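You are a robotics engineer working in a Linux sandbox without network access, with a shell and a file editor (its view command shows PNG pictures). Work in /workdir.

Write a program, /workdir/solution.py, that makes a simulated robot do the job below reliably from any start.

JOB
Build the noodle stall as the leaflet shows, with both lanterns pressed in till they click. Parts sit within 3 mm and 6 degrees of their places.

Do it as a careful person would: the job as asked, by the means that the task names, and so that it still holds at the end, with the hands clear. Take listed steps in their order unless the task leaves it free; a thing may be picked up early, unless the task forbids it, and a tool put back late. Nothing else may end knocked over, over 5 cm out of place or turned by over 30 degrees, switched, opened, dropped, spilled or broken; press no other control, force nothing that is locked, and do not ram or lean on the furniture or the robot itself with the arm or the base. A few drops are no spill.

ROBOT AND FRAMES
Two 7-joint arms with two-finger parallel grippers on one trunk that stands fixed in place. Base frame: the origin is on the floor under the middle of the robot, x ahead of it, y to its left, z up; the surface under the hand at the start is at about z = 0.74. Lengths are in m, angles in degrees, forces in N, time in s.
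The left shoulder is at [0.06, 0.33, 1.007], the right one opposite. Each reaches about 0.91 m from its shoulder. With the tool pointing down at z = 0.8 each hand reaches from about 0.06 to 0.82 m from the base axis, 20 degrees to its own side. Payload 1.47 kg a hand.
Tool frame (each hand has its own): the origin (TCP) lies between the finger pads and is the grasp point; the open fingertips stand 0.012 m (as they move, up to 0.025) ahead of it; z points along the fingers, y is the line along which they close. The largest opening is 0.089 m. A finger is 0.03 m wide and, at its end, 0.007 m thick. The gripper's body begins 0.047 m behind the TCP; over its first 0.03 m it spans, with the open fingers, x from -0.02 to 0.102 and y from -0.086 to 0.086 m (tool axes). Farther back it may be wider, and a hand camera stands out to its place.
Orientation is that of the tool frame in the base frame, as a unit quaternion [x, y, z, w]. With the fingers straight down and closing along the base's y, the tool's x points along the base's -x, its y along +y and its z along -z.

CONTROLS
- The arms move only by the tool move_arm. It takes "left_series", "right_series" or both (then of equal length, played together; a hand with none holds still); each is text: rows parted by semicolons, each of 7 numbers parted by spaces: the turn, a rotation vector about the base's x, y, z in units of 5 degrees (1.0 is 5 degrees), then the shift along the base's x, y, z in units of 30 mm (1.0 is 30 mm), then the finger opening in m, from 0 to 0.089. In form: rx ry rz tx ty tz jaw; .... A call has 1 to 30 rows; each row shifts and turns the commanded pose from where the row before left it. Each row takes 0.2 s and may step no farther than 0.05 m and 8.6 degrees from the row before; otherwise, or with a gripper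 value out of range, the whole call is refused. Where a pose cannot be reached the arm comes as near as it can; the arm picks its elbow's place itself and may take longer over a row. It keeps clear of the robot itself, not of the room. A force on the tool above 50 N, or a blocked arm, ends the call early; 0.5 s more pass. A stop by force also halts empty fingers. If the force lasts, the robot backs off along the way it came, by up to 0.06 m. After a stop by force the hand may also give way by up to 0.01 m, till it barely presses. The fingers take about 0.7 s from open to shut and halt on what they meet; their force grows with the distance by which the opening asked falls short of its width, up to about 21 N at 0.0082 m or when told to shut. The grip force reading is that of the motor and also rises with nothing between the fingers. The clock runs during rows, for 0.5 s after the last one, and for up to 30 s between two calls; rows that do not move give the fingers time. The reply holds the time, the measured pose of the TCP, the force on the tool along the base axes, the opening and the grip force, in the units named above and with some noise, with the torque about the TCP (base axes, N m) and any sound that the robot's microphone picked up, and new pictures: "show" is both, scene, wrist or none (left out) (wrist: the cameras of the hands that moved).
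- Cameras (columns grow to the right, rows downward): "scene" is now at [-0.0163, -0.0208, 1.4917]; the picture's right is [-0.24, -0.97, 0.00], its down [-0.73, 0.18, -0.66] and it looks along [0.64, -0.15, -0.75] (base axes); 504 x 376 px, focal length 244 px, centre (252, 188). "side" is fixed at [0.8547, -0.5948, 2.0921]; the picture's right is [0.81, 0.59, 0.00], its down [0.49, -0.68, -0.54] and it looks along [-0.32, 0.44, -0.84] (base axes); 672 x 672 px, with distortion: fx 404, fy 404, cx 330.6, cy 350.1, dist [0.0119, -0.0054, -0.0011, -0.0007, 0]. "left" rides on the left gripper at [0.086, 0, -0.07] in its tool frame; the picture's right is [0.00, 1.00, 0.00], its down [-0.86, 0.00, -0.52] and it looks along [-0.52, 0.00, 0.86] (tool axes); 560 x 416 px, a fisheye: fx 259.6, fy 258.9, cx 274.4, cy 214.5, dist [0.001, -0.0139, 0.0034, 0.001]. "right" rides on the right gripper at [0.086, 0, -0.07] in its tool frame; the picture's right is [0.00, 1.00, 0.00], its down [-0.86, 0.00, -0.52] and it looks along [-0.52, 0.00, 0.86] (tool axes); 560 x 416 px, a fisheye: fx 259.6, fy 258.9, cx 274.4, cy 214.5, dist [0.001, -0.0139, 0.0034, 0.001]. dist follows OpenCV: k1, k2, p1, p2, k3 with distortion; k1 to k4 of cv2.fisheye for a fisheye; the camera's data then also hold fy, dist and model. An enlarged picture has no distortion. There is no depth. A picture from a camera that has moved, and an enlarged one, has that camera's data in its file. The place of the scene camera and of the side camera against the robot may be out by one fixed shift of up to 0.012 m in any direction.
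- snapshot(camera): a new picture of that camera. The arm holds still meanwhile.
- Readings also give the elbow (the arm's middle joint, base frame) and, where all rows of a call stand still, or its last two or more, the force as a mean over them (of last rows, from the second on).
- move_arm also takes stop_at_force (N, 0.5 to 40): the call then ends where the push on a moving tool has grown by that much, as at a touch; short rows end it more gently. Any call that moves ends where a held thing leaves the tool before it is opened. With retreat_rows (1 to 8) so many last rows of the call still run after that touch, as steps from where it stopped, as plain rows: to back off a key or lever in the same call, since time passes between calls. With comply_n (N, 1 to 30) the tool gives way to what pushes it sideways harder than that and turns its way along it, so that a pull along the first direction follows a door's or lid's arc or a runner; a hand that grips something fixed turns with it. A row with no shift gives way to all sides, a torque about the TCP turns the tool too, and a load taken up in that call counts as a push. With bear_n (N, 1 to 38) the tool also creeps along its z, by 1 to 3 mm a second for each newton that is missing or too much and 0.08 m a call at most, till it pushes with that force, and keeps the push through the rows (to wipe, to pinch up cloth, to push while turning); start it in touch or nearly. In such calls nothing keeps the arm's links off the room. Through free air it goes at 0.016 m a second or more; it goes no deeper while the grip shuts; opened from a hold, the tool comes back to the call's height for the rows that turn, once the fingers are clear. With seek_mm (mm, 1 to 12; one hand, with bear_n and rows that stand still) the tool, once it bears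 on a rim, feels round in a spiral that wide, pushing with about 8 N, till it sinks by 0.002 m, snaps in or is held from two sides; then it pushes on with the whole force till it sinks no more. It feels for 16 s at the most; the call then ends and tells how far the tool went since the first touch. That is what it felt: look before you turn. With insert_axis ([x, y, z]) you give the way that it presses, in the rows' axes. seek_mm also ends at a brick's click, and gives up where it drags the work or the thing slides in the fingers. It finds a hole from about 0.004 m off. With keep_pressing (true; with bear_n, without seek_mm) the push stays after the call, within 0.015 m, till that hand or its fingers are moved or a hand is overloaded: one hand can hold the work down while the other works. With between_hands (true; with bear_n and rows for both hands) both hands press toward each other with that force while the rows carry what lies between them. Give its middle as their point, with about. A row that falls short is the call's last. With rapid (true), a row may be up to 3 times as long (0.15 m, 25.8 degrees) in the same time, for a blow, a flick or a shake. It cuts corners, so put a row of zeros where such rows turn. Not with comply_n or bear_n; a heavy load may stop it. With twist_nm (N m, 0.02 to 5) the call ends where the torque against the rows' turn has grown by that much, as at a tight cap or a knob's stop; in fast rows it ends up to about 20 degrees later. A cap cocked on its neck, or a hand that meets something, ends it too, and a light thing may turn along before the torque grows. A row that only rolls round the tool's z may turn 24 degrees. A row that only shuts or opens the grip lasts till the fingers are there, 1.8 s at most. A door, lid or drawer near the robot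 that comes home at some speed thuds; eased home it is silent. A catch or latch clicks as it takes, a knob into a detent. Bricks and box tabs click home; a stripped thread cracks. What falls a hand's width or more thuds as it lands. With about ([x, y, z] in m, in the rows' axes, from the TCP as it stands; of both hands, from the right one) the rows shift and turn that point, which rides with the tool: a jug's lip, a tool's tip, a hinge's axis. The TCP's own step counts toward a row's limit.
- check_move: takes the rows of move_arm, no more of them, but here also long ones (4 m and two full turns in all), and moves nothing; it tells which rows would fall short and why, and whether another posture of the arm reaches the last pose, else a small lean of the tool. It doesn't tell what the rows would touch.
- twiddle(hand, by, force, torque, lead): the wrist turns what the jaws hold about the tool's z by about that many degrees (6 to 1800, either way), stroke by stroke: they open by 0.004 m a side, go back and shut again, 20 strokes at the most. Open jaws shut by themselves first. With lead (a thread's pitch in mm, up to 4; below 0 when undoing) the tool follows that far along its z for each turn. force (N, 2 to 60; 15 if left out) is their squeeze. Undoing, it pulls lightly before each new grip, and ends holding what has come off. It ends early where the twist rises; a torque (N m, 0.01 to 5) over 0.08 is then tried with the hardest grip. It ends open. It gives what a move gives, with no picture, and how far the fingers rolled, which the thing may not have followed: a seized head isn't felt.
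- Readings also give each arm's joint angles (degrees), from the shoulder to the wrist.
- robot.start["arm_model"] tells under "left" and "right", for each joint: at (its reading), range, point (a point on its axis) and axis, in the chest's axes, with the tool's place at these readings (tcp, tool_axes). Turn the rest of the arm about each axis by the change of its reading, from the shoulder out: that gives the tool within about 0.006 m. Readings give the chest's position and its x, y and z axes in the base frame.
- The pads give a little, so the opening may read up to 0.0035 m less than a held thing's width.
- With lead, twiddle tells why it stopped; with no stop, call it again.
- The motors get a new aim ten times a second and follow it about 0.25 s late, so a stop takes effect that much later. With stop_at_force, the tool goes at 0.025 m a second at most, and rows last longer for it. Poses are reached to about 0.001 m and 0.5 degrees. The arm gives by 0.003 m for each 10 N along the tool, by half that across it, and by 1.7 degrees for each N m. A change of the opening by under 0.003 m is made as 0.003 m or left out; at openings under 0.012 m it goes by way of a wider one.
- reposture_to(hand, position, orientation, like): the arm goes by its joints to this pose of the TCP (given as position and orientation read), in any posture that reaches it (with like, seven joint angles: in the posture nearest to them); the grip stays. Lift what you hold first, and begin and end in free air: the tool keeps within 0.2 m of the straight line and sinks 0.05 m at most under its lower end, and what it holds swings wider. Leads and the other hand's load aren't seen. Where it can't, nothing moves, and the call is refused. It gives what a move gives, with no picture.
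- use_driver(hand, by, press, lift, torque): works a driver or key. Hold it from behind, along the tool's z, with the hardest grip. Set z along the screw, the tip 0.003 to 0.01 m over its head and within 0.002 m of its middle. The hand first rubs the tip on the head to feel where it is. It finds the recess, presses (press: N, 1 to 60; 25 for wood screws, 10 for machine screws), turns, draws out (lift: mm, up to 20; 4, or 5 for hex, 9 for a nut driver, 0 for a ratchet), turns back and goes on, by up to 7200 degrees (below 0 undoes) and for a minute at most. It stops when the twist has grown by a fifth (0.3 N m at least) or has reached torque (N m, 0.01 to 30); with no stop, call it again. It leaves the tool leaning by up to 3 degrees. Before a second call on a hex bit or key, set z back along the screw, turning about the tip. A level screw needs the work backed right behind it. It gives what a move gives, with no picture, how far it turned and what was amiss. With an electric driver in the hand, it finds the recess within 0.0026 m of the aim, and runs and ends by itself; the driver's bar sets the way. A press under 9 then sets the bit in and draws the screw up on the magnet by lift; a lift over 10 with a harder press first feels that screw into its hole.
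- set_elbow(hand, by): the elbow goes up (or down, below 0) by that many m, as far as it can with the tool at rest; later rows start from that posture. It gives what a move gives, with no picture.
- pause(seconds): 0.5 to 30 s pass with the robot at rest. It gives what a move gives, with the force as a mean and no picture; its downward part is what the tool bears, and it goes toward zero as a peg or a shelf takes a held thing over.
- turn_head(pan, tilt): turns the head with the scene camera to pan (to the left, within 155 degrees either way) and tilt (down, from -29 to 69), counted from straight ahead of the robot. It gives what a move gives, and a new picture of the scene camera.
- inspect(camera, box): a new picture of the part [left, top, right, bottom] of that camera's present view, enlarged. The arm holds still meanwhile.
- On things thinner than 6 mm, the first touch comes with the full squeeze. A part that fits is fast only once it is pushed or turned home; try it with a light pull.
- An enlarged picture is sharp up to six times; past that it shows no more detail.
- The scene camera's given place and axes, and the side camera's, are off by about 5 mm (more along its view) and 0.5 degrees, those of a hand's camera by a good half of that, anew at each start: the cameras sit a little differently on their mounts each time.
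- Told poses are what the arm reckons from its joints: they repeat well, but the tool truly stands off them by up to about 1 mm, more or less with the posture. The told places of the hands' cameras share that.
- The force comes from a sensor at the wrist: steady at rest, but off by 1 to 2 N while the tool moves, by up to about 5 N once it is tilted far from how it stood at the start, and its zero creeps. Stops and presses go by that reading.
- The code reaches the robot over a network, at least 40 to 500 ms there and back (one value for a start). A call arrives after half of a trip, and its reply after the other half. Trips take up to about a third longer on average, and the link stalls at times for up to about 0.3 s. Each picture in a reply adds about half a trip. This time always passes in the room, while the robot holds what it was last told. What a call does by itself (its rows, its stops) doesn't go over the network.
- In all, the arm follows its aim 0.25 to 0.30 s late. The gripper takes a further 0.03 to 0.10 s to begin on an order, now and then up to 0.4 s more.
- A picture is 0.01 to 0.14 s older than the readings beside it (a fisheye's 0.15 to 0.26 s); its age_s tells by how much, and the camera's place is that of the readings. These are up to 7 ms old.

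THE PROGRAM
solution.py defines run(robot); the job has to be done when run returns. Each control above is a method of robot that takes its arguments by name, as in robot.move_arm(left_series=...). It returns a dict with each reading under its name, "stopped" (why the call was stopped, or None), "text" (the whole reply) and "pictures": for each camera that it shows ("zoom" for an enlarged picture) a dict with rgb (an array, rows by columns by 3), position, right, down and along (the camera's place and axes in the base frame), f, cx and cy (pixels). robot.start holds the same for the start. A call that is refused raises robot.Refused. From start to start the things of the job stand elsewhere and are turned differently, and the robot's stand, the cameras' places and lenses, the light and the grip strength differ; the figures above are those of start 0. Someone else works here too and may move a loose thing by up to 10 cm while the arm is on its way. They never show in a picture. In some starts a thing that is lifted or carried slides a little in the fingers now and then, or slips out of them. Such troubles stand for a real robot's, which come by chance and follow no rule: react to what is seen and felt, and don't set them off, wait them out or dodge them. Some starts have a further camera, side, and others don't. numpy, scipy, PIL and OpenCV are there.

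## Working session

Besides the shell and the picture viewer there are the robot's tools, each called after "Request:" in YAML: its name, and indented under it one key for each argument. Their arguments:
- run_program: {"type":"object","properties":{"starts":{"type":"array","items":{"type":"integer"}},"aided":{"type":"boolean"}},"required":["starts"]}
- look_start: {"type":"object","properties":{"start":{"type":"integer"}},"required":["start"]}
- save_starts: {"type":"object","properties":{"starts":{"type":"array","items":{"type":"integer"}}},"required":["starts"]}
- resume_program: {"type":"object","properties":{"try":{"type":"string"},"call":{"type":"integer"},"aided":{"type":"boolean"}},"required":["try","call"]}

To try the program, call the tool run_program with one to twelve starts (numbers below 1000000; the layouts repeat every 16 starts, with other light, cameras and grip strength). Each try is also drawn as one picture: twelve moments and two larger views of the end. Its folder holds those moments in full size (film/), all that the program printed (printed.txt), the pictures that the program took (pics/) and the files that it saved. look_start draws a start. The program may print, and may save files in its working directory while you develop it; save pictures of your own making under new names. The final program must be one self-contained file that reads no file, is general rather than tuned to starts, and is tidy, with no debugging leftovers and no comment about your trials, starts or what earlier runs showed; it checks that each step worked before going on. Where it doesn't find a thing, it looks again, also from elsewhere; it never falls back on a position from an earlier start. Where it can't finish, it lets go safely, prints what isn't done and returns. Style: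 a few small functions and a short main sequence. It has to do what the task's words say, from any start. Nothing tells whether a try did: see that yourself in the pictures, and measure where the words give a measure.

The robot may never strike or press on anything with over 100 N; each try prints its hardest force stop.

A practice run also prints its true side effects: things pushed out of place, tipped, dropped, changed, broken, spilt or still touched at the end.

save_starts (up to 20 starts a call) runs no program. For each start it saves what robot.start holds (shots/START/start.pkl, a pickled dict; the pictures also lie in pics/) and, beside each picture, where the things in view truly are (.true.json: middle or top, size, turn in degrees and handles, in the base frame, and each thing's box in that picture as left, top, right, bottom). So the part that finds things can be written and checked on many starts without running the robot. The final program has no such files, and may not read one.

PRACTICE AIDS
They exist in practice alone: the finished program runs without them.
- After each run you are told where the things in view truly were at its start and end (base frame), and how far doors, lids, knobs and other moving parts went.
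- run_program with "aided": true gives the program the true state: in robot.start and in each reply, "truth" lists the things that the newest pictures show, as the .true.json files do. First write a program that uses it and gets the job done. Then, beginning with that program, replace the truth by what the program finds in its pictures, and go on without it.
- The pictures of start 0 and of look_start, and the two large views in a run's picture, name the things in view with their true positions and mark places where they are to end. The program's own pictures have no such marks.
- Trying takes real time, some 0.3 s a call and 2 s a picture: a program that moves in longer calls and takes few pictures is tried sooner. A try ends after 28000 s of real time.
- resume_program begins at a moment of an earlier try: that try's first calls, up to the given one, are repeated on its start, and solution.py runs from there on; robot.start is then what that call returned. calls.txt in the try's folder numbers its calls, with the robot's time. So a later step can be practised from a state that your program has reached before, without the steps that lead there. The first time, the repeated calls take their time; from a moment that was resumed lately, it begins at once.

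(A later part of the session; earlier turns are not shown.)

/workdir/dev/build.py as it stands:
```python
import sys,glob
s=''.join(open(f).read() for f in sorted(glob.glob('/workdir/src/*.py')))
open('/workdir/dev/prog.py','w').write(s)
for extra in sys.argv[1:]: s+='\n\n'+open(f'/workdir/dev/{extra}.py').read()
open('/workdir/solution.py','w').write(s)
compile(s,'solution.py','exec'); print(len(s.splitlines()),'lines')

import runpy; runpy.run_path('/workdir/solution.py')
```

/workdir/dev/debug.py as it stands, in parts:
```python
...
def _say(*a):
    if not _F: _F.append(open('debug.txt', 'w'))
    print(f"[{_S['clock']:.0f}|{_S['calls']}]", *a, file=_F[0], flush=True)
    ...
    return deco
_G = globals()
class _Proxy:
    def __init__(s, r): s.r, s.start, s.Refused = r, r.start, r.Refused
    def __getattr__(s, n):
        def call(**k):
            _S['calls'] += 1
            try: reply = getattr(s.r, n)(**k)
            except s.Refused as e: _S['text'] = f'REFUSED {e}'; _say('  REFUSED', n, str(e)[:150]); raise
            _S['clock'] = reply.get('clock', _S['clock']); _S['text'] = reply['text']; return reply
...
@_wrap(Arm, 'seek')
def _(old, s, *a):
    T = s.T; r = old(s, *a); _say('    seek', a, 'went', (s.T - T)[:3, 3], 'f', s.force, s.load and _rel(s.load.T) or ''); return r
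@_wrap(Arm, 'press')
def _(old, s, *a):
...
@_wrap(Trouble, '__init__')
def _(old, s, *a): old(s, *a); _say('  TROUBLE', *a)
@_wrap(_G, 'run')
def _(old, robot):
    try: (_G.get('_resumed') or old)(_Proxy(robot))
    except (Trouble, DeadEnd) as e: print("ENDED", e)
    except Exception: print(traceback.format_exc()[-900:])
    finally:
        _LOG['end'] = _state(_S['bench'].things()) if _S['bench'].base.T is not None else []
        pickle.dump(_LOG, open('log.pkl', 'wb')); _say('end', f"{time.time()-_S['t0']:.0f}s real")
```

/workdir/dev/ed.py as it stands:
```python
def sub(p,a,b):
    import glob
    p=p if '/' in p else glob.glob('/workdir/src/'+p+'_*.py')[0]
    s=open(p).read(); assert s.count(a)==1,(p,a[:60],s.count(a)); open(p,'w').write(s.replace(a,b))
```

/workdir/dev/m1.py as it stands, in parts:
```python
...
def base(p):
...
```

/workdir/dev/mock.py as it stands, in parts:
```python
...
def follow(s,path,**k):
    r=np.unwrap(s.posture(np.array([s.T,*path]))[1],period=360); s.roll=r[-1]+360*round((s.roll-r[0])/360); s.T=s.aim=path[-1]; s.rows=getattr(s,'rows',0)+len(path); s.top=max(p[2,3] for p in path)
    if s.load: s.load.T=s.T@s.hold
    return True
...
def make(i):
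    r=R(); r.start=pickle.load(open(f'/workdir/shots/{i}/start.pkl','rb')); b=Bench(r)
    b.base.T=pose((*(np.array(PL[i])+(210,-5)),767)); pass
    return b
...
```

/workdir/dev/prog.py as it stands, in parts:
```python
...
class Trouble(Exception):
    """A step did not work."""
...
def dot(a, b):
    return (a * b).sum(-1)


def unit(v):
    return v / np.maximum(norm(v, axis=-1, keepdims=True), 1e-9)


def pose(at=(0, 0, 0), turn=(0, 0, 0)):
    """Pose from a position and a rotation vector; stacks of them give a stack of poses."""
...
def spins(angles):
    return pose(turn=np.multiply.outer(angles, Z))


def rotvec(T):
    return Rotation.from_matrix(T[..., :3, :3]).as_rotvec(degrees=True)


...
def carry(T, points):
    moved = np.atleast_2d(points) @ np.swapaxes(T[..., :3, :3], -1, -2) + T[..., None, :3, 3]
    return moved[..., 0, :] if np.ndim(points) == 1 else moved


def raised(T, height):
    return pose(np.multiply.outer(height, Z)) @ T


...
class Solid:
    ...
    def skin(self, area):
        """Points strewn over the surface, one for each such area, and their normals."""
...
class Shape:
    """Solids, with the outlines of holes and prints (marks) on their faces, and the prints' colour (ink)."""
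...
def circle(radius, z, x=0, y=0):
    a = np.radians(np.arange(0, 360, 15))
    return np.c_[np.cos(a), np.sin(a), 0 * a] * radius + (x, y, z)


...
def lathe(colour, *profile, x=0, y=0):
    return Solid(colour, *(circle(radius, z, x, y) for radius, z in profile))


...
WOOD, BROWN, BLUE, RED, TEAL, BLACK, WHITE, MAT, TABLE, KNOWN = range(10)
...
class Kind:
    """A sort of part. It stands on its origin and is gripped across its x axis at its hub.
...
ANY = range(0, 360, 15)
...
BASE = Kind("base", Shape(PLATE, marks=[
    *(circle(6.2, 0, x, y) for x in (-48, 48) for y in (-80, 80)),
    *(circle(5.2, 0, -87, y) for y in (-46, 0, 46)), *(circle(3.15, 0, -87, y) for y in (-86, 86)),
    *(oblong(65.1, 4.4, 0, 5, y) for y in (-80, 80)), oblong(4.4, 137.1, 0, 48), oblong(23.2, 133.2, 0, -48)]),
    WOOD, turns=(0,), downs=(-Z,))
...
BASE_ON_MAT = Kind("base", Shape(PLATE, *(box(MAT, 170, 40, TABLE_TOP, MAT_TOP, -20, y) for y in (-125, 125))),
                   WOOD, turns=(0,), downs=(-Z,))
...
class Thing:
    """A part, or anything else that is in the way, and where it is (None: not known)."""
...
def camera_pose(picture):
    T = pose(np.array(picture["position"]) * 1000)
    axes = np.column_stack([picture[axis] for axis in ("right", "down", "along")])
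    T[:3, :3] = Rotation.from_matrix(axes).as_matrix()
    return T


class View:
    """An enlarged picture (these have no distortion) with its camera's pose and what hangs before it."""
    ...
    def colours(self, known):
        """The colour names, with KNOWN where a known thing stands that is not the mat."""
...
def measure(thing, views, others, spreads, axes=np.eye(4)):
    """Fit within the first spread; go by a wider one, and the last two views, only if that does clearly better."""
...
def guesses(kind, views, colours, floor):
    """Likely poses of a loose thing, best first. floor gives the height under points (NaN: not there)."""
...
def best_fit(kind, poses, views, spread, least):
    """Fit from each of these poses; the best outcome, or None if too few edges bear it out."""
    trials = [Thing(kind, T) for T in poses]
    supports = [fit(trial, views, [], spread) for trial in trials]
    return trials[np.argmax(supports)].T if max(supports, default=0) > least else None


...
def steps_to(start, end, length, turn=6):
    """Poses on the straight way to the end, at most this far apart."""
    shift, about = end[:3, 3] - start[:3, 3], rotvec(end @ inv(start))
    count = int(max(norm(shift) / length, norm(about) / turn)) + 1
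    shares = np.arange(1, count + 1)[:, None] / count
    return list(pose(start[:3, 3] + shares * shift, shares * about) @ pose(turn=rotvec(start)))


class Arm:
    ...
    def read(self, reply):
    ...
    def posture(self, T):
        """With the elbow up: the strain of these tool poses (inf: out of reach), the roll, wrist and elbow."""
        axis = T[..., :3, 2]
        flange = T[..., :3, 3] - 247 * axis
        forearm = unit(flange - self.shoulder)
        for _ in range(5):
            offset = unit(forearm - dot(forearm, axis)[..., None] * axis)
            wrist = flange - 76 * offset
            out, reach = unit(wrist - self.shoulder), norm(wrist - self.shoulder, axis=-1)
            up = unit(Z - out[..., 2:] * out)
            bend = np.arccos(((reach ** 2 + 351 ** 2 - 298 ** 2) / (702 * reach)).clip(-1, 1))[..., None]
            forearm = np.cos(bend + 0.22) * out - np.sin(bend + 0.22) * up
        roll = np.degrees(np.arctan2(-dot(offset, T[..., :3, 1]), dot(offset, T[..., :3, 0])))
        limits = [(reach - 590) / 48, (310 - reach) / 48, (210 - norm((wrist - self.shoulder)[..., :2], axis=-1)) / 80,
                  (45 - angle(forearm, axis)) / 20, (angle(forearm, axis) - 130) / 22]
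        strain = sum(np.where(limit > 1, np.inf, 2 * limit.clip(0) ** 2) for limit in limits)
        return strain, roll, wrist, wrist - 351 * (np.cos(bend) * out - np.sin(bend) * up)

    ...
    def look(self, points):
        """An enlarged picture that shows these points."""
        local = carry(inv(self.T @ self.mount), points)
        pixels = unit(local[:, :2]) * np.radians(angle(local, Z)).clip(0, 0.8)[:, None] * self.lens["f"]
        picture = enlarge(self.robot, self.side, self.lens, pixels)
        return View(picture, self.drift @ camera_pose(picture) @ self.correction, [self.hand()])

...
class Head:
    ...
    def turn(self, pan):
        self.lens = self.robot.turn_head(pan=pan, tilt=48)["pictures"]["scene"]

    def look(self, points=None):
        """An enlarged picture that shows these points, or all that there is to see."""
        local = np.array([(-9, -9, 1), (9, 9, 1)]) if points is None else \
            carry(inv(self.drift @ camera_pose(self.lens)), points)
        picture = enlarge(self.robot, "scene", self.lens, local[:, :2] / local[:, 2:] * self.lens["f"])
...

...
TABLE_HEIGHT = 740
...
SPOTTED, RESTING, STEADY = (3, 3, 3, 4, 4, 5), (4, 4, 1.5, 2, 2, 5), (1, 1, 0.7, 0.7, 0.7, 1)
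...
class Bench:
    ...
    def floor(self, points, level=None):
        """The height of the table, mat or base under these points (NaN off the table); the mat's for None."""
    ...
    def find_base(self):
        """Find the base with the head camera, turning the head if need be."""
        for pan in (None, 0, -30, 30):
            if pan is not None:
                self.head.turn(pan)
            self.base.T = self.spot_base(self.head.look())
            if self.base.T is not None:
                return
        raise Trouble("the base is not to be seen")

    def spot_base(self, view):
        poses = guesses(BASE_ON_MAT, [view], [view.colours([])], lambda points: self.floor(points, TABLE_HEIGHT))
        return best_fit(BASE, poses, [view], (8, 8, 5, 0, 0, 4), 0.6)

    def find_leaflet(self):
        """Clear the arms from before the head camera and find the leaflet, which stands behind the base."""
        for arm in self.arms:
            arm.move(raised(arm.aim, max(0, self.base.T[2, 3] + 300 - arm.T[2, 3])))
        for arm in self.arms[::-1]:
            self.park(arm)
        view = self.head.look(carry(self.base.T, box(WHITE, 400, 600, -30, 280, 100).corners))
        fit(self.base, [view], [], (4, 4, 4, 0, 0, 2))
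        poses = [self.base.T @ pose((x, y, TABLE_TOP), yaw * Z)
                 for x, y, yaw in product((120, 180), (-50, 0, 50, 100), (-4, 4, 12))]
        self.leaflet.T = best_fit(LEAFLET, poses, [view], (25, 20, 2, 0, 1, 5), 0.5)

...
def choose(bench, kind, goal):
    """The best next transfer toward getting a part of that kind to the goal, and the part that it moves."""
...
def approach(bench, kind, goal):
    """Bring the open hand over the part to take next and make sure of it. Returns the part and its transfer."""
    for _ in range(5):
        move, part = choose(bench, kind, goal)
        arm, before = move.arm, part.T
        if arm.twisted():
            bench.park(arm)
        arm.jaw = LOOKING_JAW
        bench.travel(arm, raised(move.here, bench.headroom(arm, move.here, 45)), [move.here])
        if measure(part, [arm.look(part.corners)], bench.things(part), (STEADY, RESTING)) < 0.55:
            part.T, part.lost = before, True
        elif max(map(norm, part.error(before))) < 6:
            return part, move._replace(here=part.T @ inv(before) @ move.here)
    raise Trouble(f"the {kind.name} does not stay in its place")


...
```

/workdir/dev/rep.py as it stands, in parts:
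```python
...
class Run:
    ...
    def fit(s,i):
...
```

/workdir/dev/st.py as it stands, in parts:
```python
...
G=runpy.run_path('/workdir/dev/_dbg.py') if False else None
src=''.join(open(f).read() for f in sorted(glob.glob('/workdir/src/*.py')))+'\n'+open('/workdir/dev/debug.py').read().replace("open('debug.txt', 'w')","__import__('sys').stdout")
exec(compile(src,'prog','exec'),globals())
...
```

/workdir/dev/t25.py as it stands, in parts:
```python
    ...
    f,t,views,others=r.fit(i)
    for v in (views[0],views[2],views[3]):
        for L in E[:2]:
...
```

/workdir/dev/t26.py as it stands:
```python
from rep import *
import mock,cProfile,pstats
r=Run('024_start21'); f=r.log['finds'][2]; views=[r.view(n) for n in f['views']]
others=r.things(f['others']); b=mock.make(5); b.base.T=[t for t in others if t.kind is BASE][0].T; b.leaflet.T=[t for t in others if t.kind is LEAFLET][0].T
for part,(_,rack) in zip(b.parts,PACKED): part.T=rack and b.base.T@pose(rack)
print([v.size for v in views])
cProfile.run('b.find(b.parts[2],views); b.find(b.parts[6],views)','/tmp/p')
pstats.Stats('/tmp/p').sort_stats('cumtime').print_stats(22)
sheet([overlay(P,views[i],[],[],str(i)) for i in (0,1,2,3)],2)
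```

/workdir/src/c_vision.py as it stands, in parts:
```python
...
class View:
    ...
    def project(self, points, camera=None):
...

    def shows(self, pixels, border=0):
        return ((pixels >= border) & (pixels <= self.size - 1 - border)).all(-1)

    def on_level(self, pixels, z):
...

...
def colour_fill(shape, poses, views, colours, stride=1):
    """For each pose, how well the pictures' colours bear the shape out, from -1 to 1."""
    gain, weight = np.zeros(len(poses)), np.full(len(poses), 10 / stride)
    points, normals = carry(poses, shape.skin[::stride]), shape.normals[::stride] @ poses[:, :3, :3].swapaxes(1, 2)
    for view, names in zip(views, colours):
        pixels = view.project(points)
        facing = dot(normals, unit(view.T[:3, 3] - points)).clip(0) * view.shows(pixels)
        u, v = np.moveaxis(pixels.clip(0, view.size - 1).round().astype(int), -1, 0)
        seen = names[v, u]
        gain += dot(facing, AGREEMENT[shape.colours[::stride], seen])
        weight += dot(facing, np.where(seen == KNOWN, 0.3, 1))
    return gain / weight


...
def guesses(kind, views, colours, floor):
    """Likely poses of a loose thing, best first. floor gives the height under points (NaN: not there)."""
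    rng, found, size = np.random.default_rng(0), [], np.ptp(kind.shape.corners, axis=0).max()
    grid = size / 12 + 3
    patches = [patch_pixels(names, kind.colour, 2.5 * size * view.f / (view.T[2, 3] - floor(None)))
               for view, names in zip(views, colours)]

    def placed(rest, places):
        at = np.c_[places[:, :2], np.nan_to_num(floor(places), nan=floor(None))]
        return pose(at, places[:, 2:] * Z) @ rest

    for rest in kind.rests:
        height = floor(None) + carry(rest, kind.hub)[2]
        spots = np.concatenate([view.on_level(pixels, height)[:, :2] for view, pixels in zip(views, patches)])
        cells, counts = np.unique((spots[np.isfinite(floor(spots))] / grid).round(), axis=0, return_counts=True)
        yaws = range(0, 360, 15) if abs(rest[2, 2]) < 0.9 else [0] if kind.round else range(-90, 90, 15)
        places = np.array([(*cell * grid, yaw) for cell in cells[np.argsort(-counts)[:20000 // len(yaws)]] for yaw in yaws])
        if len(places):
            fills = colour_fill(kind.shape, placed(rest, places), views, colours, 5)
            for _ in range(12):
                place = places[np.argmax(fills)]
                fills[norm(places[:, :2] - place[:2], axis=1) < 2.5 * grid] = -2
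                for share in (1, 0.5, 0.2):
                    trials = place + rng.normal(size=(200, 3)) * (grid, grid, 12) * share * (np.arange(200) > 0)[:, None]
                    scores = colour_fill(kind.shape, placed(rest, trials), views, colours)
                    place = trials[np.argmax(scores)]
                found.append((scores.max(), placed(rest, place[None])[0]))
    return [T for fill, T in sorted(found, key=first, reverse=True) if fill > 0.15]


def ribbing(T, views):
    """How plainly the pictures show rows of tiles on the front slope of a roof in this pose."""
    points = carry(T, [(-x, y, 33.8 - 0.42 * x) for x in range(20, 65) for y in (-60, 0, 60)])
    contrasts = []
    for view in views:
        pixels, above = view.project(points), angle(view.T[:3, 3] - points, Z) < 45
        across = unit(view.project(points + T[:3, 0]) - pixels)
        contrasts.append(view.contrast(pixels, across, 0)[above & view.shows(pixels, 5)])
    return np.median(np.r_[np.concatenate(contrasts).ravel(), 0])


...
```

```bash
cd /workdir/dev; cat ed.py; python3 - <<'E'
from ed import sub
sub('a','''    return (a * b).sum(-1)''','''    return np.einsum("...i,...i", a, b)''')
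sub('a','''    return v / np.maximum(norm(v, axis=-1, keepdims=True), 1e-9)''','''    return v / np.sqrt(dot(v, v) + 1e-30)[..., None]''')
sub('c','''        return ((pixels >= border) & (pixels <= self.size - 1 - border)).all(-1)''','''        inside = (pixels >= border) & (pixels <= self.size - 1 - border)
        return inside[..., 0] & inside[..., 1]''')
sub('c','''    points, normals = carry(poses, shape.skin[::stride]), shape.normals[::stride] @ poses[:, :3, :3].swapaxes(1, 2)
    for view, names in zip(views, colours):
        pixels = view.project(points)
        facing = dot(normals, unit(view.T[:3, 3] - points)).clip(0) * view.shows(pixels)
        u, v = np.moveaxis(pixels.clip(0, view.size - 1).round().astype(int), -1, 0)
        seen = names[v, u]
''','''    for view, names in zip(views, colours):
        cameras = inv(poses) @ view.T
        pixels = view.project(shape.skin[::stride], cameras)
        facing = (unit(cameras[:, :3, 3] - shape.skin.mean(0)) @ shape.normals[::stride].T).clip(0) * view.shows(pixels)
        seen = cv2.remap(names, pixels.astype(np.float32), None, cv2.INTER_NEAREST)
''')
old=open('/workdir/src/c_vision.py').read()
a=old.index('    for rest in kind.rests:\n        height'); b=old.index('def ribbing')
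sub('c',old[a:b],'''    def best_of(rest, trials, stride):
        """Of each row of trial places (x, y, yaw) the best, and its fill."""
        fills = colour_fill(kind.shape, placed(rest, trials.reshape(-1, 3)), views, colours, stride).reshape(len(trials), -1)
        return trials[np.arange(len(trials)), fills.argmax(1)], fills.max(1)

    def improved(rest, places, share, count, stride):
        steps = rng.normal(size=(len(places), count, 3)) * (grid, grid, 12) * share * (np.arange(count) > 0)[:, None]
        return best_of(rest, places[:, None] + steps, stride)

    for rest in kind.rests:
        height = floor(None) + carry(rest, kind.hub)[2]
        spots = np.concatenate([view.on_level(pixels, height)[:, :2] for view, pixels in zip(views, patches)])
        cells, counts = np.unique((spots[np.isfinite(floor(spots))] / grid).round(), axis=0, return_counts=True)
        yaws = range(0, 360, 15) if abs(rest[2, 2]) < 0.9 else [0] if kind.round else range(-90, 90, 15)
        trials = np.array([[(*cell * grid, yaw) for yaw in yaws] for cell in cells[np.argsort(-counts)[:20000 // len(yaws)]]])
        if len(trials):
            places, fills = best_of(rest, trials, 5)
            places, fills = improved(rest, places[np.argsort(-fills)[:250]], 0.5, 30, 5)
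            distinct = []
            for _ in range(12):
                distinct.append(places[np.argmax(fills)])
                fills[norm((places - distinct[-1]) / (grid, grid, 30), axis=1) < 1.5] = -2
            places = np.array(distinct)
            for share in (0.5, 0.2):
                places, fills = improved(rest, places, share, 120, 1)
            found += zip(fills, placed(rest, places))
    poses = [T for fill, T in sorted(found, key=first, reverse=True) if fill > 0.15]
    return [T for i, T in enumerate(poses)
            if all(norm(carry(T - other, kind.shape.corners), axis=1).max() > grid for other in poses[:i])]


''')
E
python3 build.py; python3 t21.py; python3 t26.py | cut -c1-140 | grep -v '^$' | head -16
```

```text
def sub(p,a,b):
    import glob
    p=p if '/' in p else glob.glob('/workdir/src/'+p+'_*.py')[0]
    s=open(p).read(); assert s.count(a)==1,(p,a[:60],s.count(a)); open(p,'w').write(s.replace(a,b))
1518 lines
[ -60. -227.  -18.] [0. 1. 0.] [-0. -0.  1.] 0.75 ov 0.00 fit 0.66 [0.7] [ -60. -225.  -20.]
[-109. -226.  -18.] [0. 1. 0.] [-0. -0.  1.] 0.72 ov 0.00 fit 0.70 [0.7] [-110. -225.  -20.]
[ -84. -225.  -18.] [0.5 0.9 0. ] [-0. -0.  1.] 0.63 ov 0.00 fit 0.42 [0.5] [ -86. -225.  -14.]
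[ -61. -242.  -18.] [0. 1. 0.] [-0. -0.  1.] 0.62 ov 0.00 fit 0.42 [0.7] [ -60. -238.  -20.]
[-105. -210.  -11.] [0.7 0.7 0. ] [ 0.7 -0.7  0. ] 0.56 ov 0.00 fit 0.36 [0.5] [-105. -210.  -10.]
[ -95. -219.  -11.] [0.5 0.9 0. ] [ 0.9 -0.5  0. ] 0.52 ov 0.00 fit 0.41 [0.5] [ -97. -219.   -9.]
[-113. -212.  -11.] [0.9 0.4 0. ] [ 0.4 -0.9 -0. ] 0.51 ov 0.06 fit 0.41 [0.5] [-111. -209.  -11.]
[ -79. -238.  -11.] [-0.4 -0.9 -0. ] [-0.9  0.4 -0. ] 0.50 ov 0.00 fit 0.38 [0.4] [ -80. -234.   -7.]
[ -75. -220.  -11.] [ 0.4 -0.9 -0. ] [-0.9 -0.4 -0. ] 0.49 ov 0.00 fit 0.40 [0.4] [ -79. -220.   -9.]
[-105. -230.  -18.] [0.8 0.6 0. ] [-0. -0.  1.] 0.48 ov 0.05 fit 0.36 [0.5] [-105. -226.  -17.]
true [0.7] 0.6726164686547041
[array([560, 560]), array([560, 560]), array([560, 560]), array([560, 560]), array([560, 560]), array([560, 560]), array([560, 560]), array(
Sun Dec 27 04:41:03 2026    /tmp/p
         3122810 function calls in 10.255 seconds
   Ordered by: cumulative time
   List reduced from 247 to 22 due to restriction <22>
   ncalls  tottime  percall  cumtime  percall filename:lineno(function)
        1    0.000    0.000   10.255   10.255 {built-in method builtins.exec}
        1    0.002    0.002   10.255   10.255 <string>:1(<module>)
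        2    0.001    0.000   10.253    5.127 /workdir/dev/prog.py:1187(find)
        2    0.029    0.014    4.646    2.323 /workdir/dev/prog.py:552(guesses)
       20    0.011    0.001    4.497    0.225 /workdir/dev/prog.py:563(best_of)
       25    0.525    0.021    4.465    0.179 /workdir/dev/prog.py:532(colour_fill)
       15    0.004    0.000    3.930    0.262 /workdir/dev/prog.py:568(improved)
       16    0.038    0.002    3.401    0.213 /workdir/dev/prog.py:479(fit)
     4000    1.499    0.000    2.881    0.001 /workdir/dev/prog.py:381(project)
      384    0.032    0.000    2.500    0.007 /workdir/dev/prog.py:441(visible_edges)
```

```bash
cd /workdir/dev; (python3 sv.py 012_start0 012_start12 012_start3 012_start7 013_start15 016_start5 023_start16 023_start17 023_start19 024_start20 024_start21 024_start22 > /tmp/a.txt 2>&1 &) ; sed -i 's/for v in (views\[0\],views\[2\],views\[3\]):/for v in views:/' t25.py; python3 t25.py; ls ../runs/024_start22/film
```

```text
00_0s.png
01_59s.png
02_144s.png
03_255s.png
04_414s.png
05_638s.png
06_974s.png
07_1209s.png
08_1489s.png
09_1831s.png
10_2515s.png
11_2826s.png
```

View /workdir/v.png

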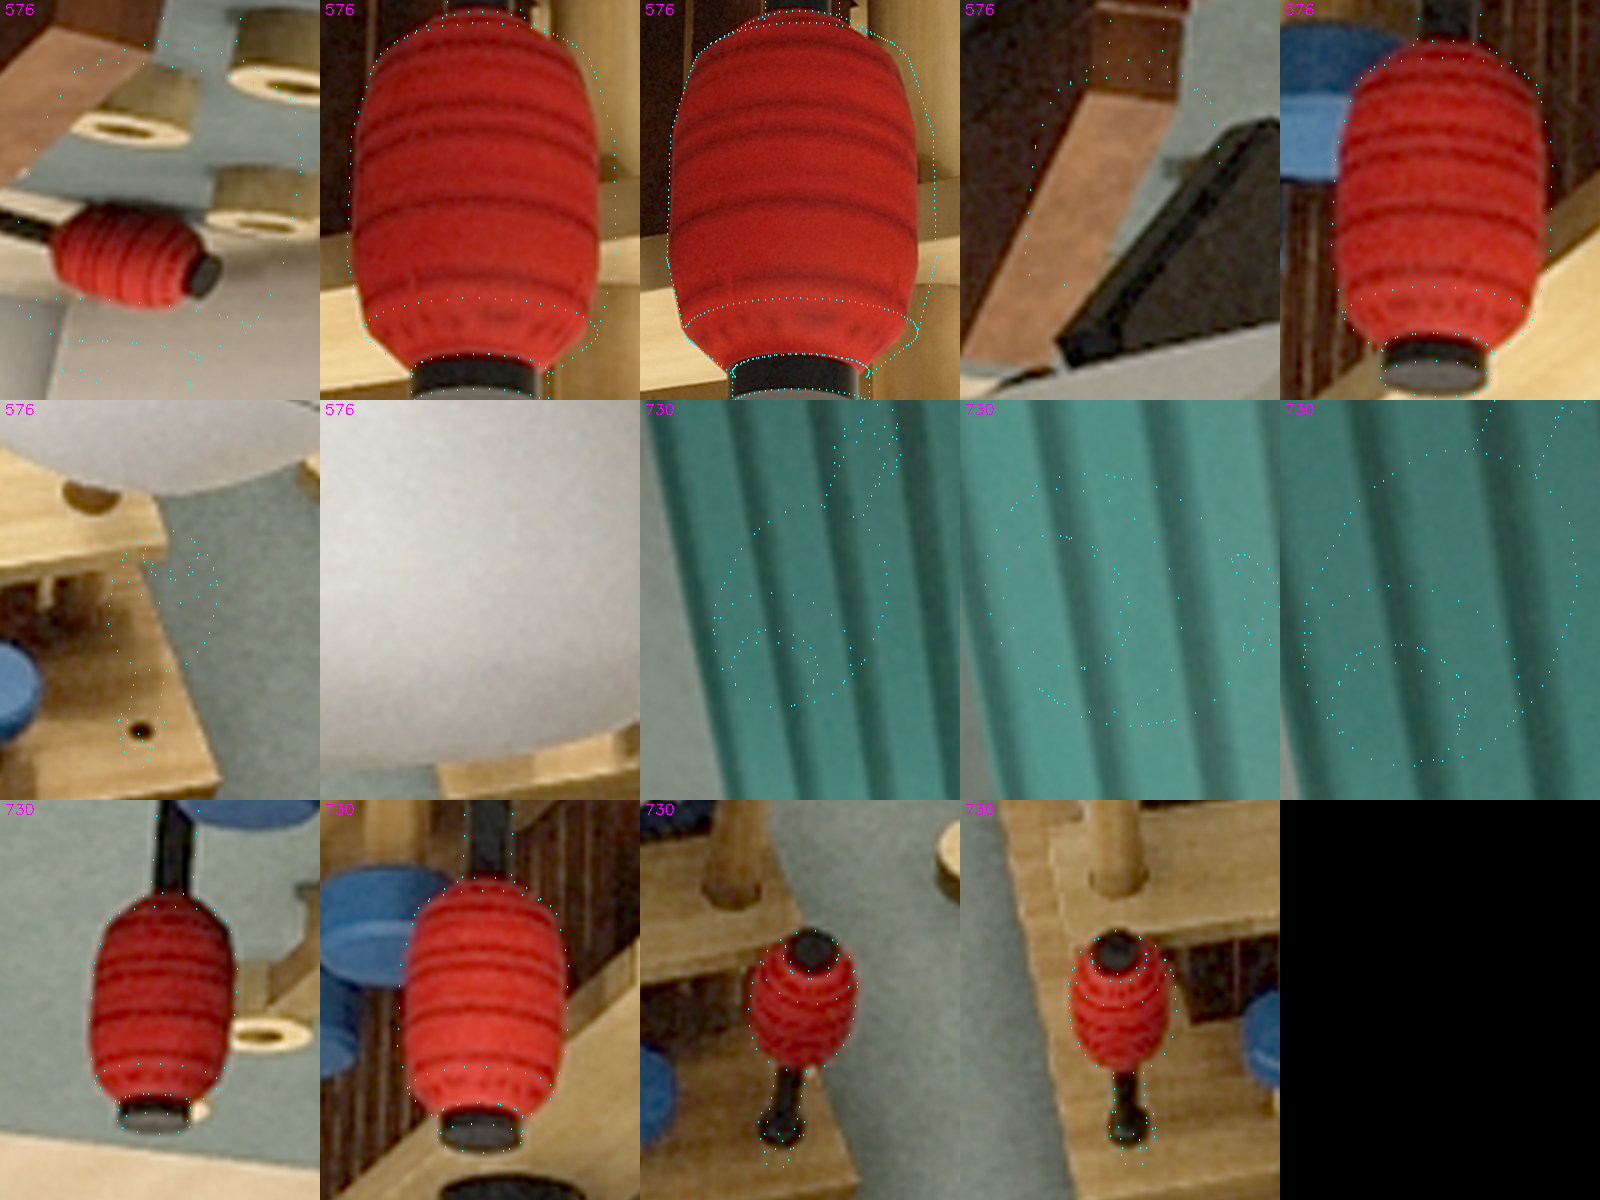

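```bash
cd /workdir/dev; cat > t27.py <<'E'
from rep import *
def lantern(r,cap=6,stem=3.5):
    k=r/12
    return Kind("lantern", Shape(lathe(WOOD, (2.2, 0), (3, 1), (3, 12)), lathe(BLACK, (5.5, 12), (5.5, 15.5)), lathe(BLACK, (stem, 15.5), (stem, 45.5)), lathe(BLACK, (cap, 77.5), (cap, 80.5)),
      lathe(RED, (cap, 45.5), (10.3*k, 49), (r, 55.5), (r, 67.5), (10.3*k, 74), (cap, 77.5))),RED,61.5,turns=ANY,downs=(X,))
M=[lantern(12),lantern(11.5,5.75),lantern(11,5.5),lantern(11,5.5,3),lantern(10.5,5.5)]
for name in ('024_start22','024_start20'):
  r=Run(name)
  for i,f in enumerate(r.log['fits']):
    if f['kind']=='lantern' and tuple(f['spread'])==tuple(STEADY):
        f,t,views,others=r.fit(i); out=[]
        for k in M:
            t=Thing(k,f['T']); fit(t,views,others,(2,2,1,1,1,1)); out.append(fit(t,views,others,STEADY))
        print(name,i,len(views),round(f['r'],2),np.array(out))
E
python3 t27.py; cat /tmp/a.txt
```

```text
024_start22 576 4 0.53 [0.57 0.64 0.66 0.75 0.6 ]
024_start22 596 4 0.69 [0.77 0.74 0.63 0.65 0.61]
024_start20 835 4 0.7 [0.74 0.7  0.57 0.62 0.54]
024_start20 850 4 0.56 [0.6  0.62 0.62 0.67 0.65]
```

```bash
cd /workdir/dev; python3 - <<'E'
from ed import sub
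sub('b','''lathe(BLACK, (3.5, 15.5), (3.5, 45.5)), lathe(BLACK, (6, 77.5), (6, 80.5)),
                                lathe(RED, (6, 45.5), (10.3, 49), (12, 55.5), (12, 67.5), (10.3, 74), (6, 77.5))),''','''lathe(BLACK, (3.2, 15.5), (3.2, 45.5)), lathe(BLACK, (5.8, 77.5), (5.8, 80.5)),
                                lathe(RED, (5.8, 45.5), (9.9, 49), (11.5, 55.5), (11.5, 67.5), (9.9, 74), (5.8, 77.5))),''')
E
python3 build.py; cat > t28.py <<'E'
from rep import *
from collections import defaultdict
POS,NEG=defaultdict(list),defaultdict(list); rng=np.random.default_rng(0)
for name in sys.argv[1:]:
  r=Run(name); last=None
  for i,f in enumerate(r.log['fits']):
    if len(f['views'])==1 and tuple(f['spread'])==tuple(STEADY) and f['views']!=last and len(POS[f['kind']])<14:
        last=f['views']; f,t,views,others=r.fit(i); T0=t.T
        col=[v.colours(others) for v in views]
        s=measure(t,views,others,(STEADY,RESTING)); POS[f['kind']].append((s,colour_fill(t.shape,t.T[None],views,col)[0]))
        a=rng.uniform(0,360); t.T=pose(carry(spins(a),X)*rng.uniform(18,40))@T0
        s=measure(t,views,others,(STEADY,RESTING))
        if norm(t.hub-carry(T0,t.kind.hub))>6: NEG[f['kind']].append((s,colour_fill(t.shape,t.T[None],views,col)[0]))
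for k in POS: print(k,'POS',' '.join(f'{100*a:.0f}/{100*b:.0f}' for a,b in POS[k]),'\n    NEG',' '.join(f'{100*a:.0f}/{100*b:.0f}' for a,b in NEG[k]))
E
python3 t28.py 024_start22 024_start20 023_start16 023_start17 024_start21; cat /tmp/a.txt
```

```text
1518 lines
012_start0 46s roof 0.91/0.39, count 0.92/0.78, gable 0.83/0.80, gable 0.71/0.79, lante 0.83/0.59, lante 0.73/0.66, stool 0.82/0.69, stool 0.81/0.55, stool 0.88/0.35, pot 0.83/0.50
```

```bash
cd /workdir/dev; sed -i "s/tuple(f\['spread'\])==tuple(STEADY) and/f['kind'] not in ('base','leaflet') and/" t28.py; python3 t28.py 024_start22 024_start20 023_start16 023_start17 024_start21; cat /tmp/a.txt
```

```text
counter block POS 97/64 98/68 97/70 100/69 98/64 
    NEG 65/63 74/47 69/42 73/53 29/-54
stool POS 77/68 79/69 79/70 82/68 83/69 80/54 82/68 79/71 76/64 80/65 76/65 74/65 78/66 76/65 
    NEG 4/-58 7/-23 8/-65 0/-83 12/-74 8/-19 11/-43 4/-88 14/-88 2/-49 14/-69 2/-58 2/-23 11/-88
menu wall POS 84/-1 81/-1 91/2 82/-6 85/-3 
    NEG 37/-30 51/-39 70/14 28/-58 45/-16
window wall POS 98/12 76/4 99/12 96/-9 89/7 93/31 91/25 91/14 94/14 97/23 66/23 
    NEG 53/-16 42/-19 13/-74 30/-33 32/-39 20/-63 42/-48 25/-67 57/-29 38/-5 25/0
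post POS 92/66 92/67 89/66 91/66 91/61 90/60 91/44 91/64 88/44 92/47 91/59 92/56 92/64 91/69 
    NEG 28/-73 2/-82 46/-62 37/-83 16/-66 4/-72 15/-65 24/10 6/-78 21/-67 24/-66 0/-68 3/-78 27/-58
counter plank POS 100/78 100/78 100/76 100/76 100/74 100/76 100/72 100/74 100/75 100/72 100/73 100/73 100/74 100/75 
    NEG 34/39 25/-16 54/-83 22/37 64/72 16/-43 52/-86 57/-88 54/-87 55/-89 48/-85 50/-85 51/-72 62/70
pot POS 71/49 64/68 85/55 85/45 89/48 
    NEG 31/-34 0/-69 5/-85 15/-73 3/-70
lantern POS 61/78 52/75 54/76 54/75 58/78 60/73 64/82 68/84 66/64 41/79 67/80 0/-89 52/79 61/82 
    NEG 20/-43 30/-3 25/-5 10/-75 5/-81 27/13 9/-69 0/-86 16/-77 14/-39 18/-23 0/-82 16/-20 2/-79
gable beam POS 95/74 96/74 95/75 95/76 96/76 97/75 95/74 94/70 94/73 93/76 93/76 95/76 94/74 
    NEG 45/-82 38/-59 7/-68 52/77 46/70 52/26 52/24 39/64 17/-85 22/-82 60/21 36/-78 77/57
curtain POS 100/32 100/36 
    NEG 93/34 66/-54
roof POS 82/73 100/79 99/75 
    NEG 60/64 55/70 41/35
sign POS 98/23 97/44 
    NEG 25/-69 35/-59
012_start0 46s roof 0.91/0.39, count 0.92/0.78, gable 0.83/0.80, gable 0.71/0.79, lante 0.83/0.59, lante 0.73/0.66, stool 0.82/0.69, stool 0.81/0.55, stool 0.88/0.35, pot 0.83/0.50
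012_start12 67s roof 0.96/0.71, count 0.96/0.65, gable 0.79/0.69, gable 0.72/0.74, lante 0.72/0.59, lante 0.80/0.44, stool 0.83/0.67, stool 0.84/0.63, stool 0.82/0.52, pot 0.75/0.50
012_start3 60s roof 0.82/0.69, count 0.77/0.58, gable 0.65/0.73, gable 0.62/0.74, lante 0.68/0.73, lante 0.68/0.64, stool 0.82/0.57, stool 0.70/0.58, stool 0.73/0.49, pot 0.89/0.59
```

```bash
cd /workdir/dev; python3 - <<'E'
from ed import sub
sub('f','''        """Find the base with the head camera, turning the head if need be."""
        for pan in (None, 0, -30, 30):
            if pan is not None:
                self.head.turn(pan)
            self.base.T = self.spot_base(self.head.look())
            if self.base.T is not None:
                return
        raise Trouble("the base is not to be seen")

    def spot_base(self, view):
        poses = guesses(BASE_ON_MAT, [view], [view.colours([])], lambda points: self.floor(points, TABLE_HEIGHT))
        return best_fit(BASE, poses, [view], (8, 8, 5, 0, 0, 4), 0.6)
''','''        """Find the base with the head camera. If need be, turn the head and take the hands from before it."""
        for pan in (0, -30, 30, 0):
            for T in self.base_guesses(self.head.look())[:4]:
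                self.base.T = self.spot_base(self.head.look(carry(T, circle(220, 0))))
                if self.base.T is not None:
                    return
            self.head.turn(pan)
            for arm in self.arms:
                arm.follow(steps_to(arm.aim, pose(arm.shoulder + (320, 0, 60), rotvec(arm.aim)), 20))
        raise Trouble("the base is not to be seen")

    def base_guesses(self, view):
        return guesses(BASE_ON_MAT, [view], [view.colours([])], lambda points: self.floor(points, TABLE_HEIGHT))

    def spot_base(self, view):
        return best_fit(BASE, self.base_guesses(view), [view], (8, 8, 5, 0, 0, 4), 0.6)
''')
sub('f','''            arm.move(raised(arm.aim, max(0, self.base.T[2, 3] + 300 - arm.T[2, 3])))
        for arm in self.arms[::-1]:''','''            _, y, z = carry(inv(self.base.T), arm.T[:3, 3])
            arm.move(pose((0, max(0, -450 - y), max(0, 300 - z))) @ arm.aim)
        for arm in self.arms[::-1]:''')
sub('g','''    for _ in range(5):
        move, part = choose(bench, kind, goal)
        arm, before = move.arm, part.T''','''    for again in range(5):
        move, part = choose(bench, kind, goal)
        arm, before, least = move.arm, part.T, 0.48 if again or part.kind.round else 0.78''')
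sub('g','''(STEADY, RESTING)) < 0.55:''','''(STEADY, RESTING)) < least:''')
sub('/workdir/dev/debug.py','''def _(old, s, *a): old(s, *a); _say('  TROUBLE', *a)''','''def _(old, s, *a):
    old(s, *a); _say('  TROUBLE', *a); _S['troubles'] = _S.get('troubles', 0) + 1
    if _S['troubles'] > 7: raise _Abort''')
sub('/workdir/dev/debug.py','''            _S['calls'] += 1
''','''            _S['calls'] += 1
            if _S['clock'] > 2300: raise _Abort
''')
sub('/workdir/dev/debug.py','''_G = globals()''','''_G = globals()
class _Abort(BaseException): pass''')
sub('/workdir/dev/debug.py','''    except Exception: print(''','''    except _Abort: print("ABORTED")
    except Exception: print(''')
E
python3 build.py debug goon; cat > t29.py <<'E'
from rep import *
import mock
for s in range(16):
    b=mock.make(s); B=b.base.T; p=b.head.lens; v=View(p,camera_pose(p)); G=b.base_guesses(v)
    print(s,[round(norm((T-B)[:2,3])) for T in G[:6]],end='; ')
E
python3 t29.py; echo; cat /tmp/a.txt; grep -c . ../runs/024_start22/debug.txt; grep STEP ../runs/024_start22/debug.txt | cut -c1-40 | tr '\n' ' '
```

```text
1697 lines
0 [19, 414, 416, 406, 427, 418]; 1 [9, 36, 107, 774, 291, 784]; 2 [27, 387, 426, 392, 385, 383]; 3 [9, 24, 5, 32, 34, 59]; 4 [28, 27, 335, 344, 366, 381]; 5 [15, 14, 37, 41, 25, 51]; 6 [19, 3, 29, 291, 298, 325]; 7 [1, 347, 353, 357, 396, 362]; 8 [17, 384, 369, 414, 396, 355]; 9 [5, 9, 31, 33, 334, 295]; 10 [19, 15, 43, 35, 29, 47]; 11 [6, 38, 46, 285, 338, 359]; 12 [14, 21, 277, 333, 263, 279]; 13 [12, 357, 355, 372, 32, 348]; 14 [11, 13, 15, 30, 41, 31]; 15 [18, 60, 387, 389, 414, 52]; 
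012_start0 46s roof 0.91/0.39, count 0.92/0.78, gable 0.83/0.80, gable 0.71/0.79, lante 0.83/0.59, lante 0.73/0.66, stool 0.82/0.69, stool 0.81/0.55, stool 0.88/0.35, pot 0.83/0.50
012_start12 67s roof 0.96/0.71, count 0.96/0.65, gable 0.79/0.69, gable 0.72/0.74, lante 0.72/0.59, lante 0.80/0.44, stool 0.83/0.67, stool 0.84/0.63, stool 0.82/0.52, pot 0.75/0.50
012_start3 60s roof 0.82/0.69, count 0.77/0.58, gable 0.65/0.73, gable 0.62/0.74, lante 0.68/0.73, lante 0.68/0.64, stool 0.82/0.57, stool 0.70/0.58, stool 0.73/0.49, pot 0.89/0.59
012_start7 53s roof 0.88/0.60, count 0.96/0.50, gable 0.81/0.72, gable 0.71/0.72, lante 0.74/0.70, lante 0.76/0.64, stool 0.78/0.61, stool 0.87/0.22, stool 0.65/0.57, pot 0.86/0.45
571
[186|78] STEP counter block [-48.   0. - [259|107] STEP stool [-87.   0. -12.] ti [318|144] STEP stool [-87.  46. -12.] ti [374|176] STEP stool [-87. -46. -12.] ti [428|208] STEP menu wall [ 48.   0. -12. [475|238] STEP window wall [  5. -80. -1 [535|276] STEP window wall [  5.  80. -1 [593|313] STEP post [ 48.  80. -12.] til [660|349] STEP post [ 48. -80. -12.] til [725|388] STEP post [-48.  80. -12.] til [780|426] STEP post [-48. -80. -12.] til [835|464] STEP counter plank [-48.   0.  [1793|1051] STEP pot [-48.   0.  40.] ti [1927|1113] STEP lantern [-87.  86. -12. [2114|1194] STEP lantern [-87. -86. -12. [2247|1259] STEP gable beam [  0.  80. 1 [2553|1421] STEP gable beam [  0. -80. 1 [2624|1470] STEP curtain [-60.   0.  88. [2682|1509] STEP roof [  0.   0. 133.] t [2743|1542] STEP sign [  0.    0.  173.3 
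```

```bash
cd /workdir/dev; grep -l slipped ../runs/*/debug.txt; for f in $(grep -l slipped ../runs/*/debug.txt); do echo == $f; grep -B6 -A3 -m1 'slipped' $f | cut -c1-200; done; cat /tmp/a.txt | tail -n +5
```

```text
../runs/023_start16/debug.txt
../runs/023_start17/debug.txt
../runs/023_start19/debug.txt
== ../runs/023_start16/debug.txt
[1112|769]   fit#331 lantern [271, 272, 273] 0.50 moved [-0.6  0.2  0.6] [-2.5 -3.6  0. ]
[1112|769]   fit#332 lantern [271, 272, 273] 0.50 moved [ 0.8 -0.4  0.6] [2.1 3.6 0. ]
[1112|769]   fit#333 lantern [271, 272, 273] 0.50 moved [-0.6  0.2  0.6] [-2.5 -3.6  0. ]
[1112|769]   fit#334 lantern [271, 272, 273] 0.50 moved [ 0.8 -0.4  0.6] [2.1 3.6 0. ]
[1112|769]   TROUBLE the lantern is not to be seen in the hand
[1124|772]     ! the held thing left the tool; the commanded pose is now the measured one | 
[1124|772]   TROUBLE the lantern slipped out of the fingers
[1124|772]   plan lantern [ 109.2 -452.   -24.8] tilt 82.0 yaw -146.2 cost 18.2 final False 2s
[1129|775]   find#11 lantern 275 [ 113.2 -465.1  -24. ] tilt 79.4 yaw -135.7
[1129|775]   plan lantern [ 113.2 -465.1  -24. ] tilt 79.4 yaw -135.7 cost inf final True 16s
== ../runs/023_start17/debug.txt
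[1725|857]     !  | stops so far: 1, the hardest at 57 N
[1727|858]     !  | stops so far: 1, the hardest at 57 N
[1727|858]     lower 28.9 F6: went 29.0 hit False f [0.8 0.7 1.1] [ -44.  -365.6   -0. ] tilt 81.0 yaw -133.4
[1730|859]     !  | stops so far: 1, the hardest at 57 N
[1730|859]     lower 15.2 F5: went 14.9 hit False f [0.6 0.3 1. ] [ -43.6 -366.   -14.9] tilt 81.0 yaw -133.4
[1731|860]     !  | stops so far: 1, the hardest at 57 N
[1731|860]   TROUBLE the lantern slipped out of the fingers
[1733|861]     !  | stops so far: 1, the hardest at 57 N
[1735|862]     !  | stops so far: 1, the hardest at 57 N
[1735|862]   plan lantern [-119.9 -371.8  -16.1] tilt 81.3 yaw 47.3 cost 22.5 final False 5s
== ../runs/023_start19/debug.txt
[429|249]   sight foot [-0.71  0.05 -0.36] rot [ 0.27  0.48 -0.03] | seat 
[436|257]   DONE menu wall foot [-0.46 -0.48 -0.31] rot [0.04 0.05 0.02]
[436|257] STEP window wall [  5. -80. -12.] tilt 0.0 yaw 90.0
[442|260]   fit#85 window wall [89] 0.96 moved [-0.1 -0.6 -1.4] [ 0.2  0.1 -0.1]
[451|266]     shut right 4.0 [-162.6  249.3   58.8] tilt 0.6 yaw 90.0 roll -23 f [0.9 0.4 0.1]
[456|269]     ! the held thing left the tool; the commanded pose is now the measured one | 
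[456|269]   TROUBLE the window wall slipped out of the fingers
[462|274]   find#10 window wall 90 False
[466|277]   find#11 window wall 91 False
[470|280]   find#12 window wall 92 False
```

```bash
cd /workdir/dev; cat t23.py; python3 t23.py; grep -n -i -B3 -A3 'menu' ../runs/023_start17/debug.txt | cut -c1-170 | head -40
```

```text
import glob,re
for d in sorted(glob.glob('/workdir/runs/0[012]*')):
    try: L=open(d+'/debug.txt').read().split('\n')
    except: continue
    n=0; out=[]; fresh=False; step=''
    for l in L:
        if 'STEP' in l: step=l.split('STEP ')[1].split(' [')[0]
        if ' shut ' in l: n+=1; fresh=True; mx=(0,0)
        if 'slipped' in l: out.append(f'#{n} DROP {step}')
        m=re.search(r'fit#\d+ (\D+) \[.*\] (\d\.\d+) moved \[(.*?)\] \[(.*?)\]',l)
        if m and fresh:
            a=sum(float(x)**2 for x in m[3].split())**.5; b=sum(float(x)**2 for x in m[4].split())**.5; mx=max(mx,(a,b))
        if 'sight' in l and fresh:
            fresh=False
            if mx[0]>3 or mx[1]>4: out.append(f'#{n} {step[:6]} {mx[0]:.0f}mm {mx[1]:.0f}d')
    if n>2: print(d.split('/')[-1],n,'lifts',out)
013_start15 4 lifts []
016_start15 7 lifts ['#5 menu w 4mm 1d']
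016_start5 5 lifts ['#1 counte 9mm 2d']
017_start15 8 lifts []
018_start15 3 lifts []
022_start15 3 lifts []
023_start16 15 lifts ['#14 DROP lantern', '#15 lanter 4mm 0d']
023_start17 15 lifts ['#14 DROP lantern']
023_start19 22 lifts ['#5 menu w 3mm 2d', '#6 DROP window wall', '#20 curtai 4mm 3d', '#22 sign 3mm 1d']
024_start20 31 lifts ['#7 window 8mm 1d', '#25 lanter 4mm 3d']
024_start21 24 lifts ['#23 counte 6mm 5d']
024_start22 29 lifts ['#7 window 14mm 1d']
67-[414|200]     lower 21.0 F6: went 15.7 hit True f [-0.2  1.4  1.4] [-86.7 -46.1 -11.2] tilt 0.3 yaw 179.9
68-[414|204]   sight foot [ 0.1  -0.5   0.74] rot [-0.13  0.79 -0.03] | seat 
69-[423|212]   DONE stool foot [ 0.04 -0.23  0.67] rot [0.06 0.02 0.12]
70:[423|212] STEP menu wall [ 48.   0. -12.] tilt 0.0 yaw 0.0
71:[433|216]   fit#70 menu wall [76] 0.75 moved [ 0.2 -1.  -0.9] [-0.6  0.5 -0. ]
72-[444|221]     shut right 3.8 [-114.4  297.1   88.9] tilt 9.6 yaw 90.0 roll -23 f [0.2 0.8 0.8]
73-[453|225]       joints right [ -2.  35.  32.  88. -10.  57. -61.]
74:[453|229]   fit#74 menu wall [77, 78, 79, 80] 0.91 moved [1.2 0.4 2.1] [0.5 0.2 0.4]
75-[453|229]   sight foot [ 1.15  2.54 28.62] rot [ 0.62 -0.06  0.51] | seat 
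76-[464|234]     lower 21.0 F6: went 4.9 hit True f [-0.2  0.5  1.8] [47.7  0.6  0.5] tilt 0.1 yaw 0.0
77-[471|238]       relax from f [-0.8  1.4  6.3] went [-0.7 -0.1  0.3] [-0.  0. -0.]
--
79-[475|239]     ! it sank and bears again, or is held from two sides; the commanded pose is now the measured one | the right tool went since the first touch: [0.0012, -0
80-[475|239]     seek (3, 6) went [  1.5  -0.8 -11.7] f [-0.6  0.7  1.7] [ 48.4   0.5 -11.5] tilt 0.3 yaw 0.4
81-[475|243]   sight foot [0.15 0.03 0.14] rot [-0.16  0.33  0.39] | seat 
82:[485|251]   DONE menu wall foot [ 0.47  0.52 -0.09] rot [ 0.14 -0.18  0.03]
83-[485|251] STEP window wall [  5. -80. -12.] tilt 0.0 yaw 90.0
84-[493|254]   fit#85 window wall [89] 0.91 moved [ 0.1 -0.8 -0.8] [-0.7 -0.   0.1]
85-[502|258]     shut right 3.8 [-162.7  249.5   59. ] tilt 1.0 yaw 90.0 roll -21 f [-0.1  1.2  0.7]
```

```bash
sleep 200; cat /tmp/a.txt | tail -n +5; cd /workdir/dev; python3 build.py debug goon
```

```text
013_start15 52s roof 0.92/0.68, count 0.92/0.70, gable 0.77/0.79, gable 0.76/0.79, lante 0.83/0.67, lante 0.72/0.70, stool 0.90/0.56, stool 0.76/0.66, stool 0.80/0.62, pot 0.91/0.53
016_start5 53s roof 0.89/0.73, count 0.92/0.65, gable 0.84/0.77, gable 0.82/0.72, lante 0.82/0.66, lante 0.75/0.69, stool 0.87/0.65, stool 0.84/0.61, stool 0.86/0.55, pot: MISSING
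023_start16 51s roof 0.88/0.34, counter block: MISSING, gable 0.80/0.82, gable 0.77/0.75, lante 0.78/0.64, lante 0.72/0.69, stool 0.87/0.51, stool 0.71/0.63, stool 0.75/0.61, pot 0.87/0.47
023_start17 44s roof 0.91/0.75, count 0.98/0.62, gable 0.82/0.70, gable 0.80/0.59, lante 0.72/0.67, lante 0.68/0.57, stool 0.90/0.67, stool 0.84/0.63, stool 0.86/0.57, pot 0.95/0.60
1697 lines
```

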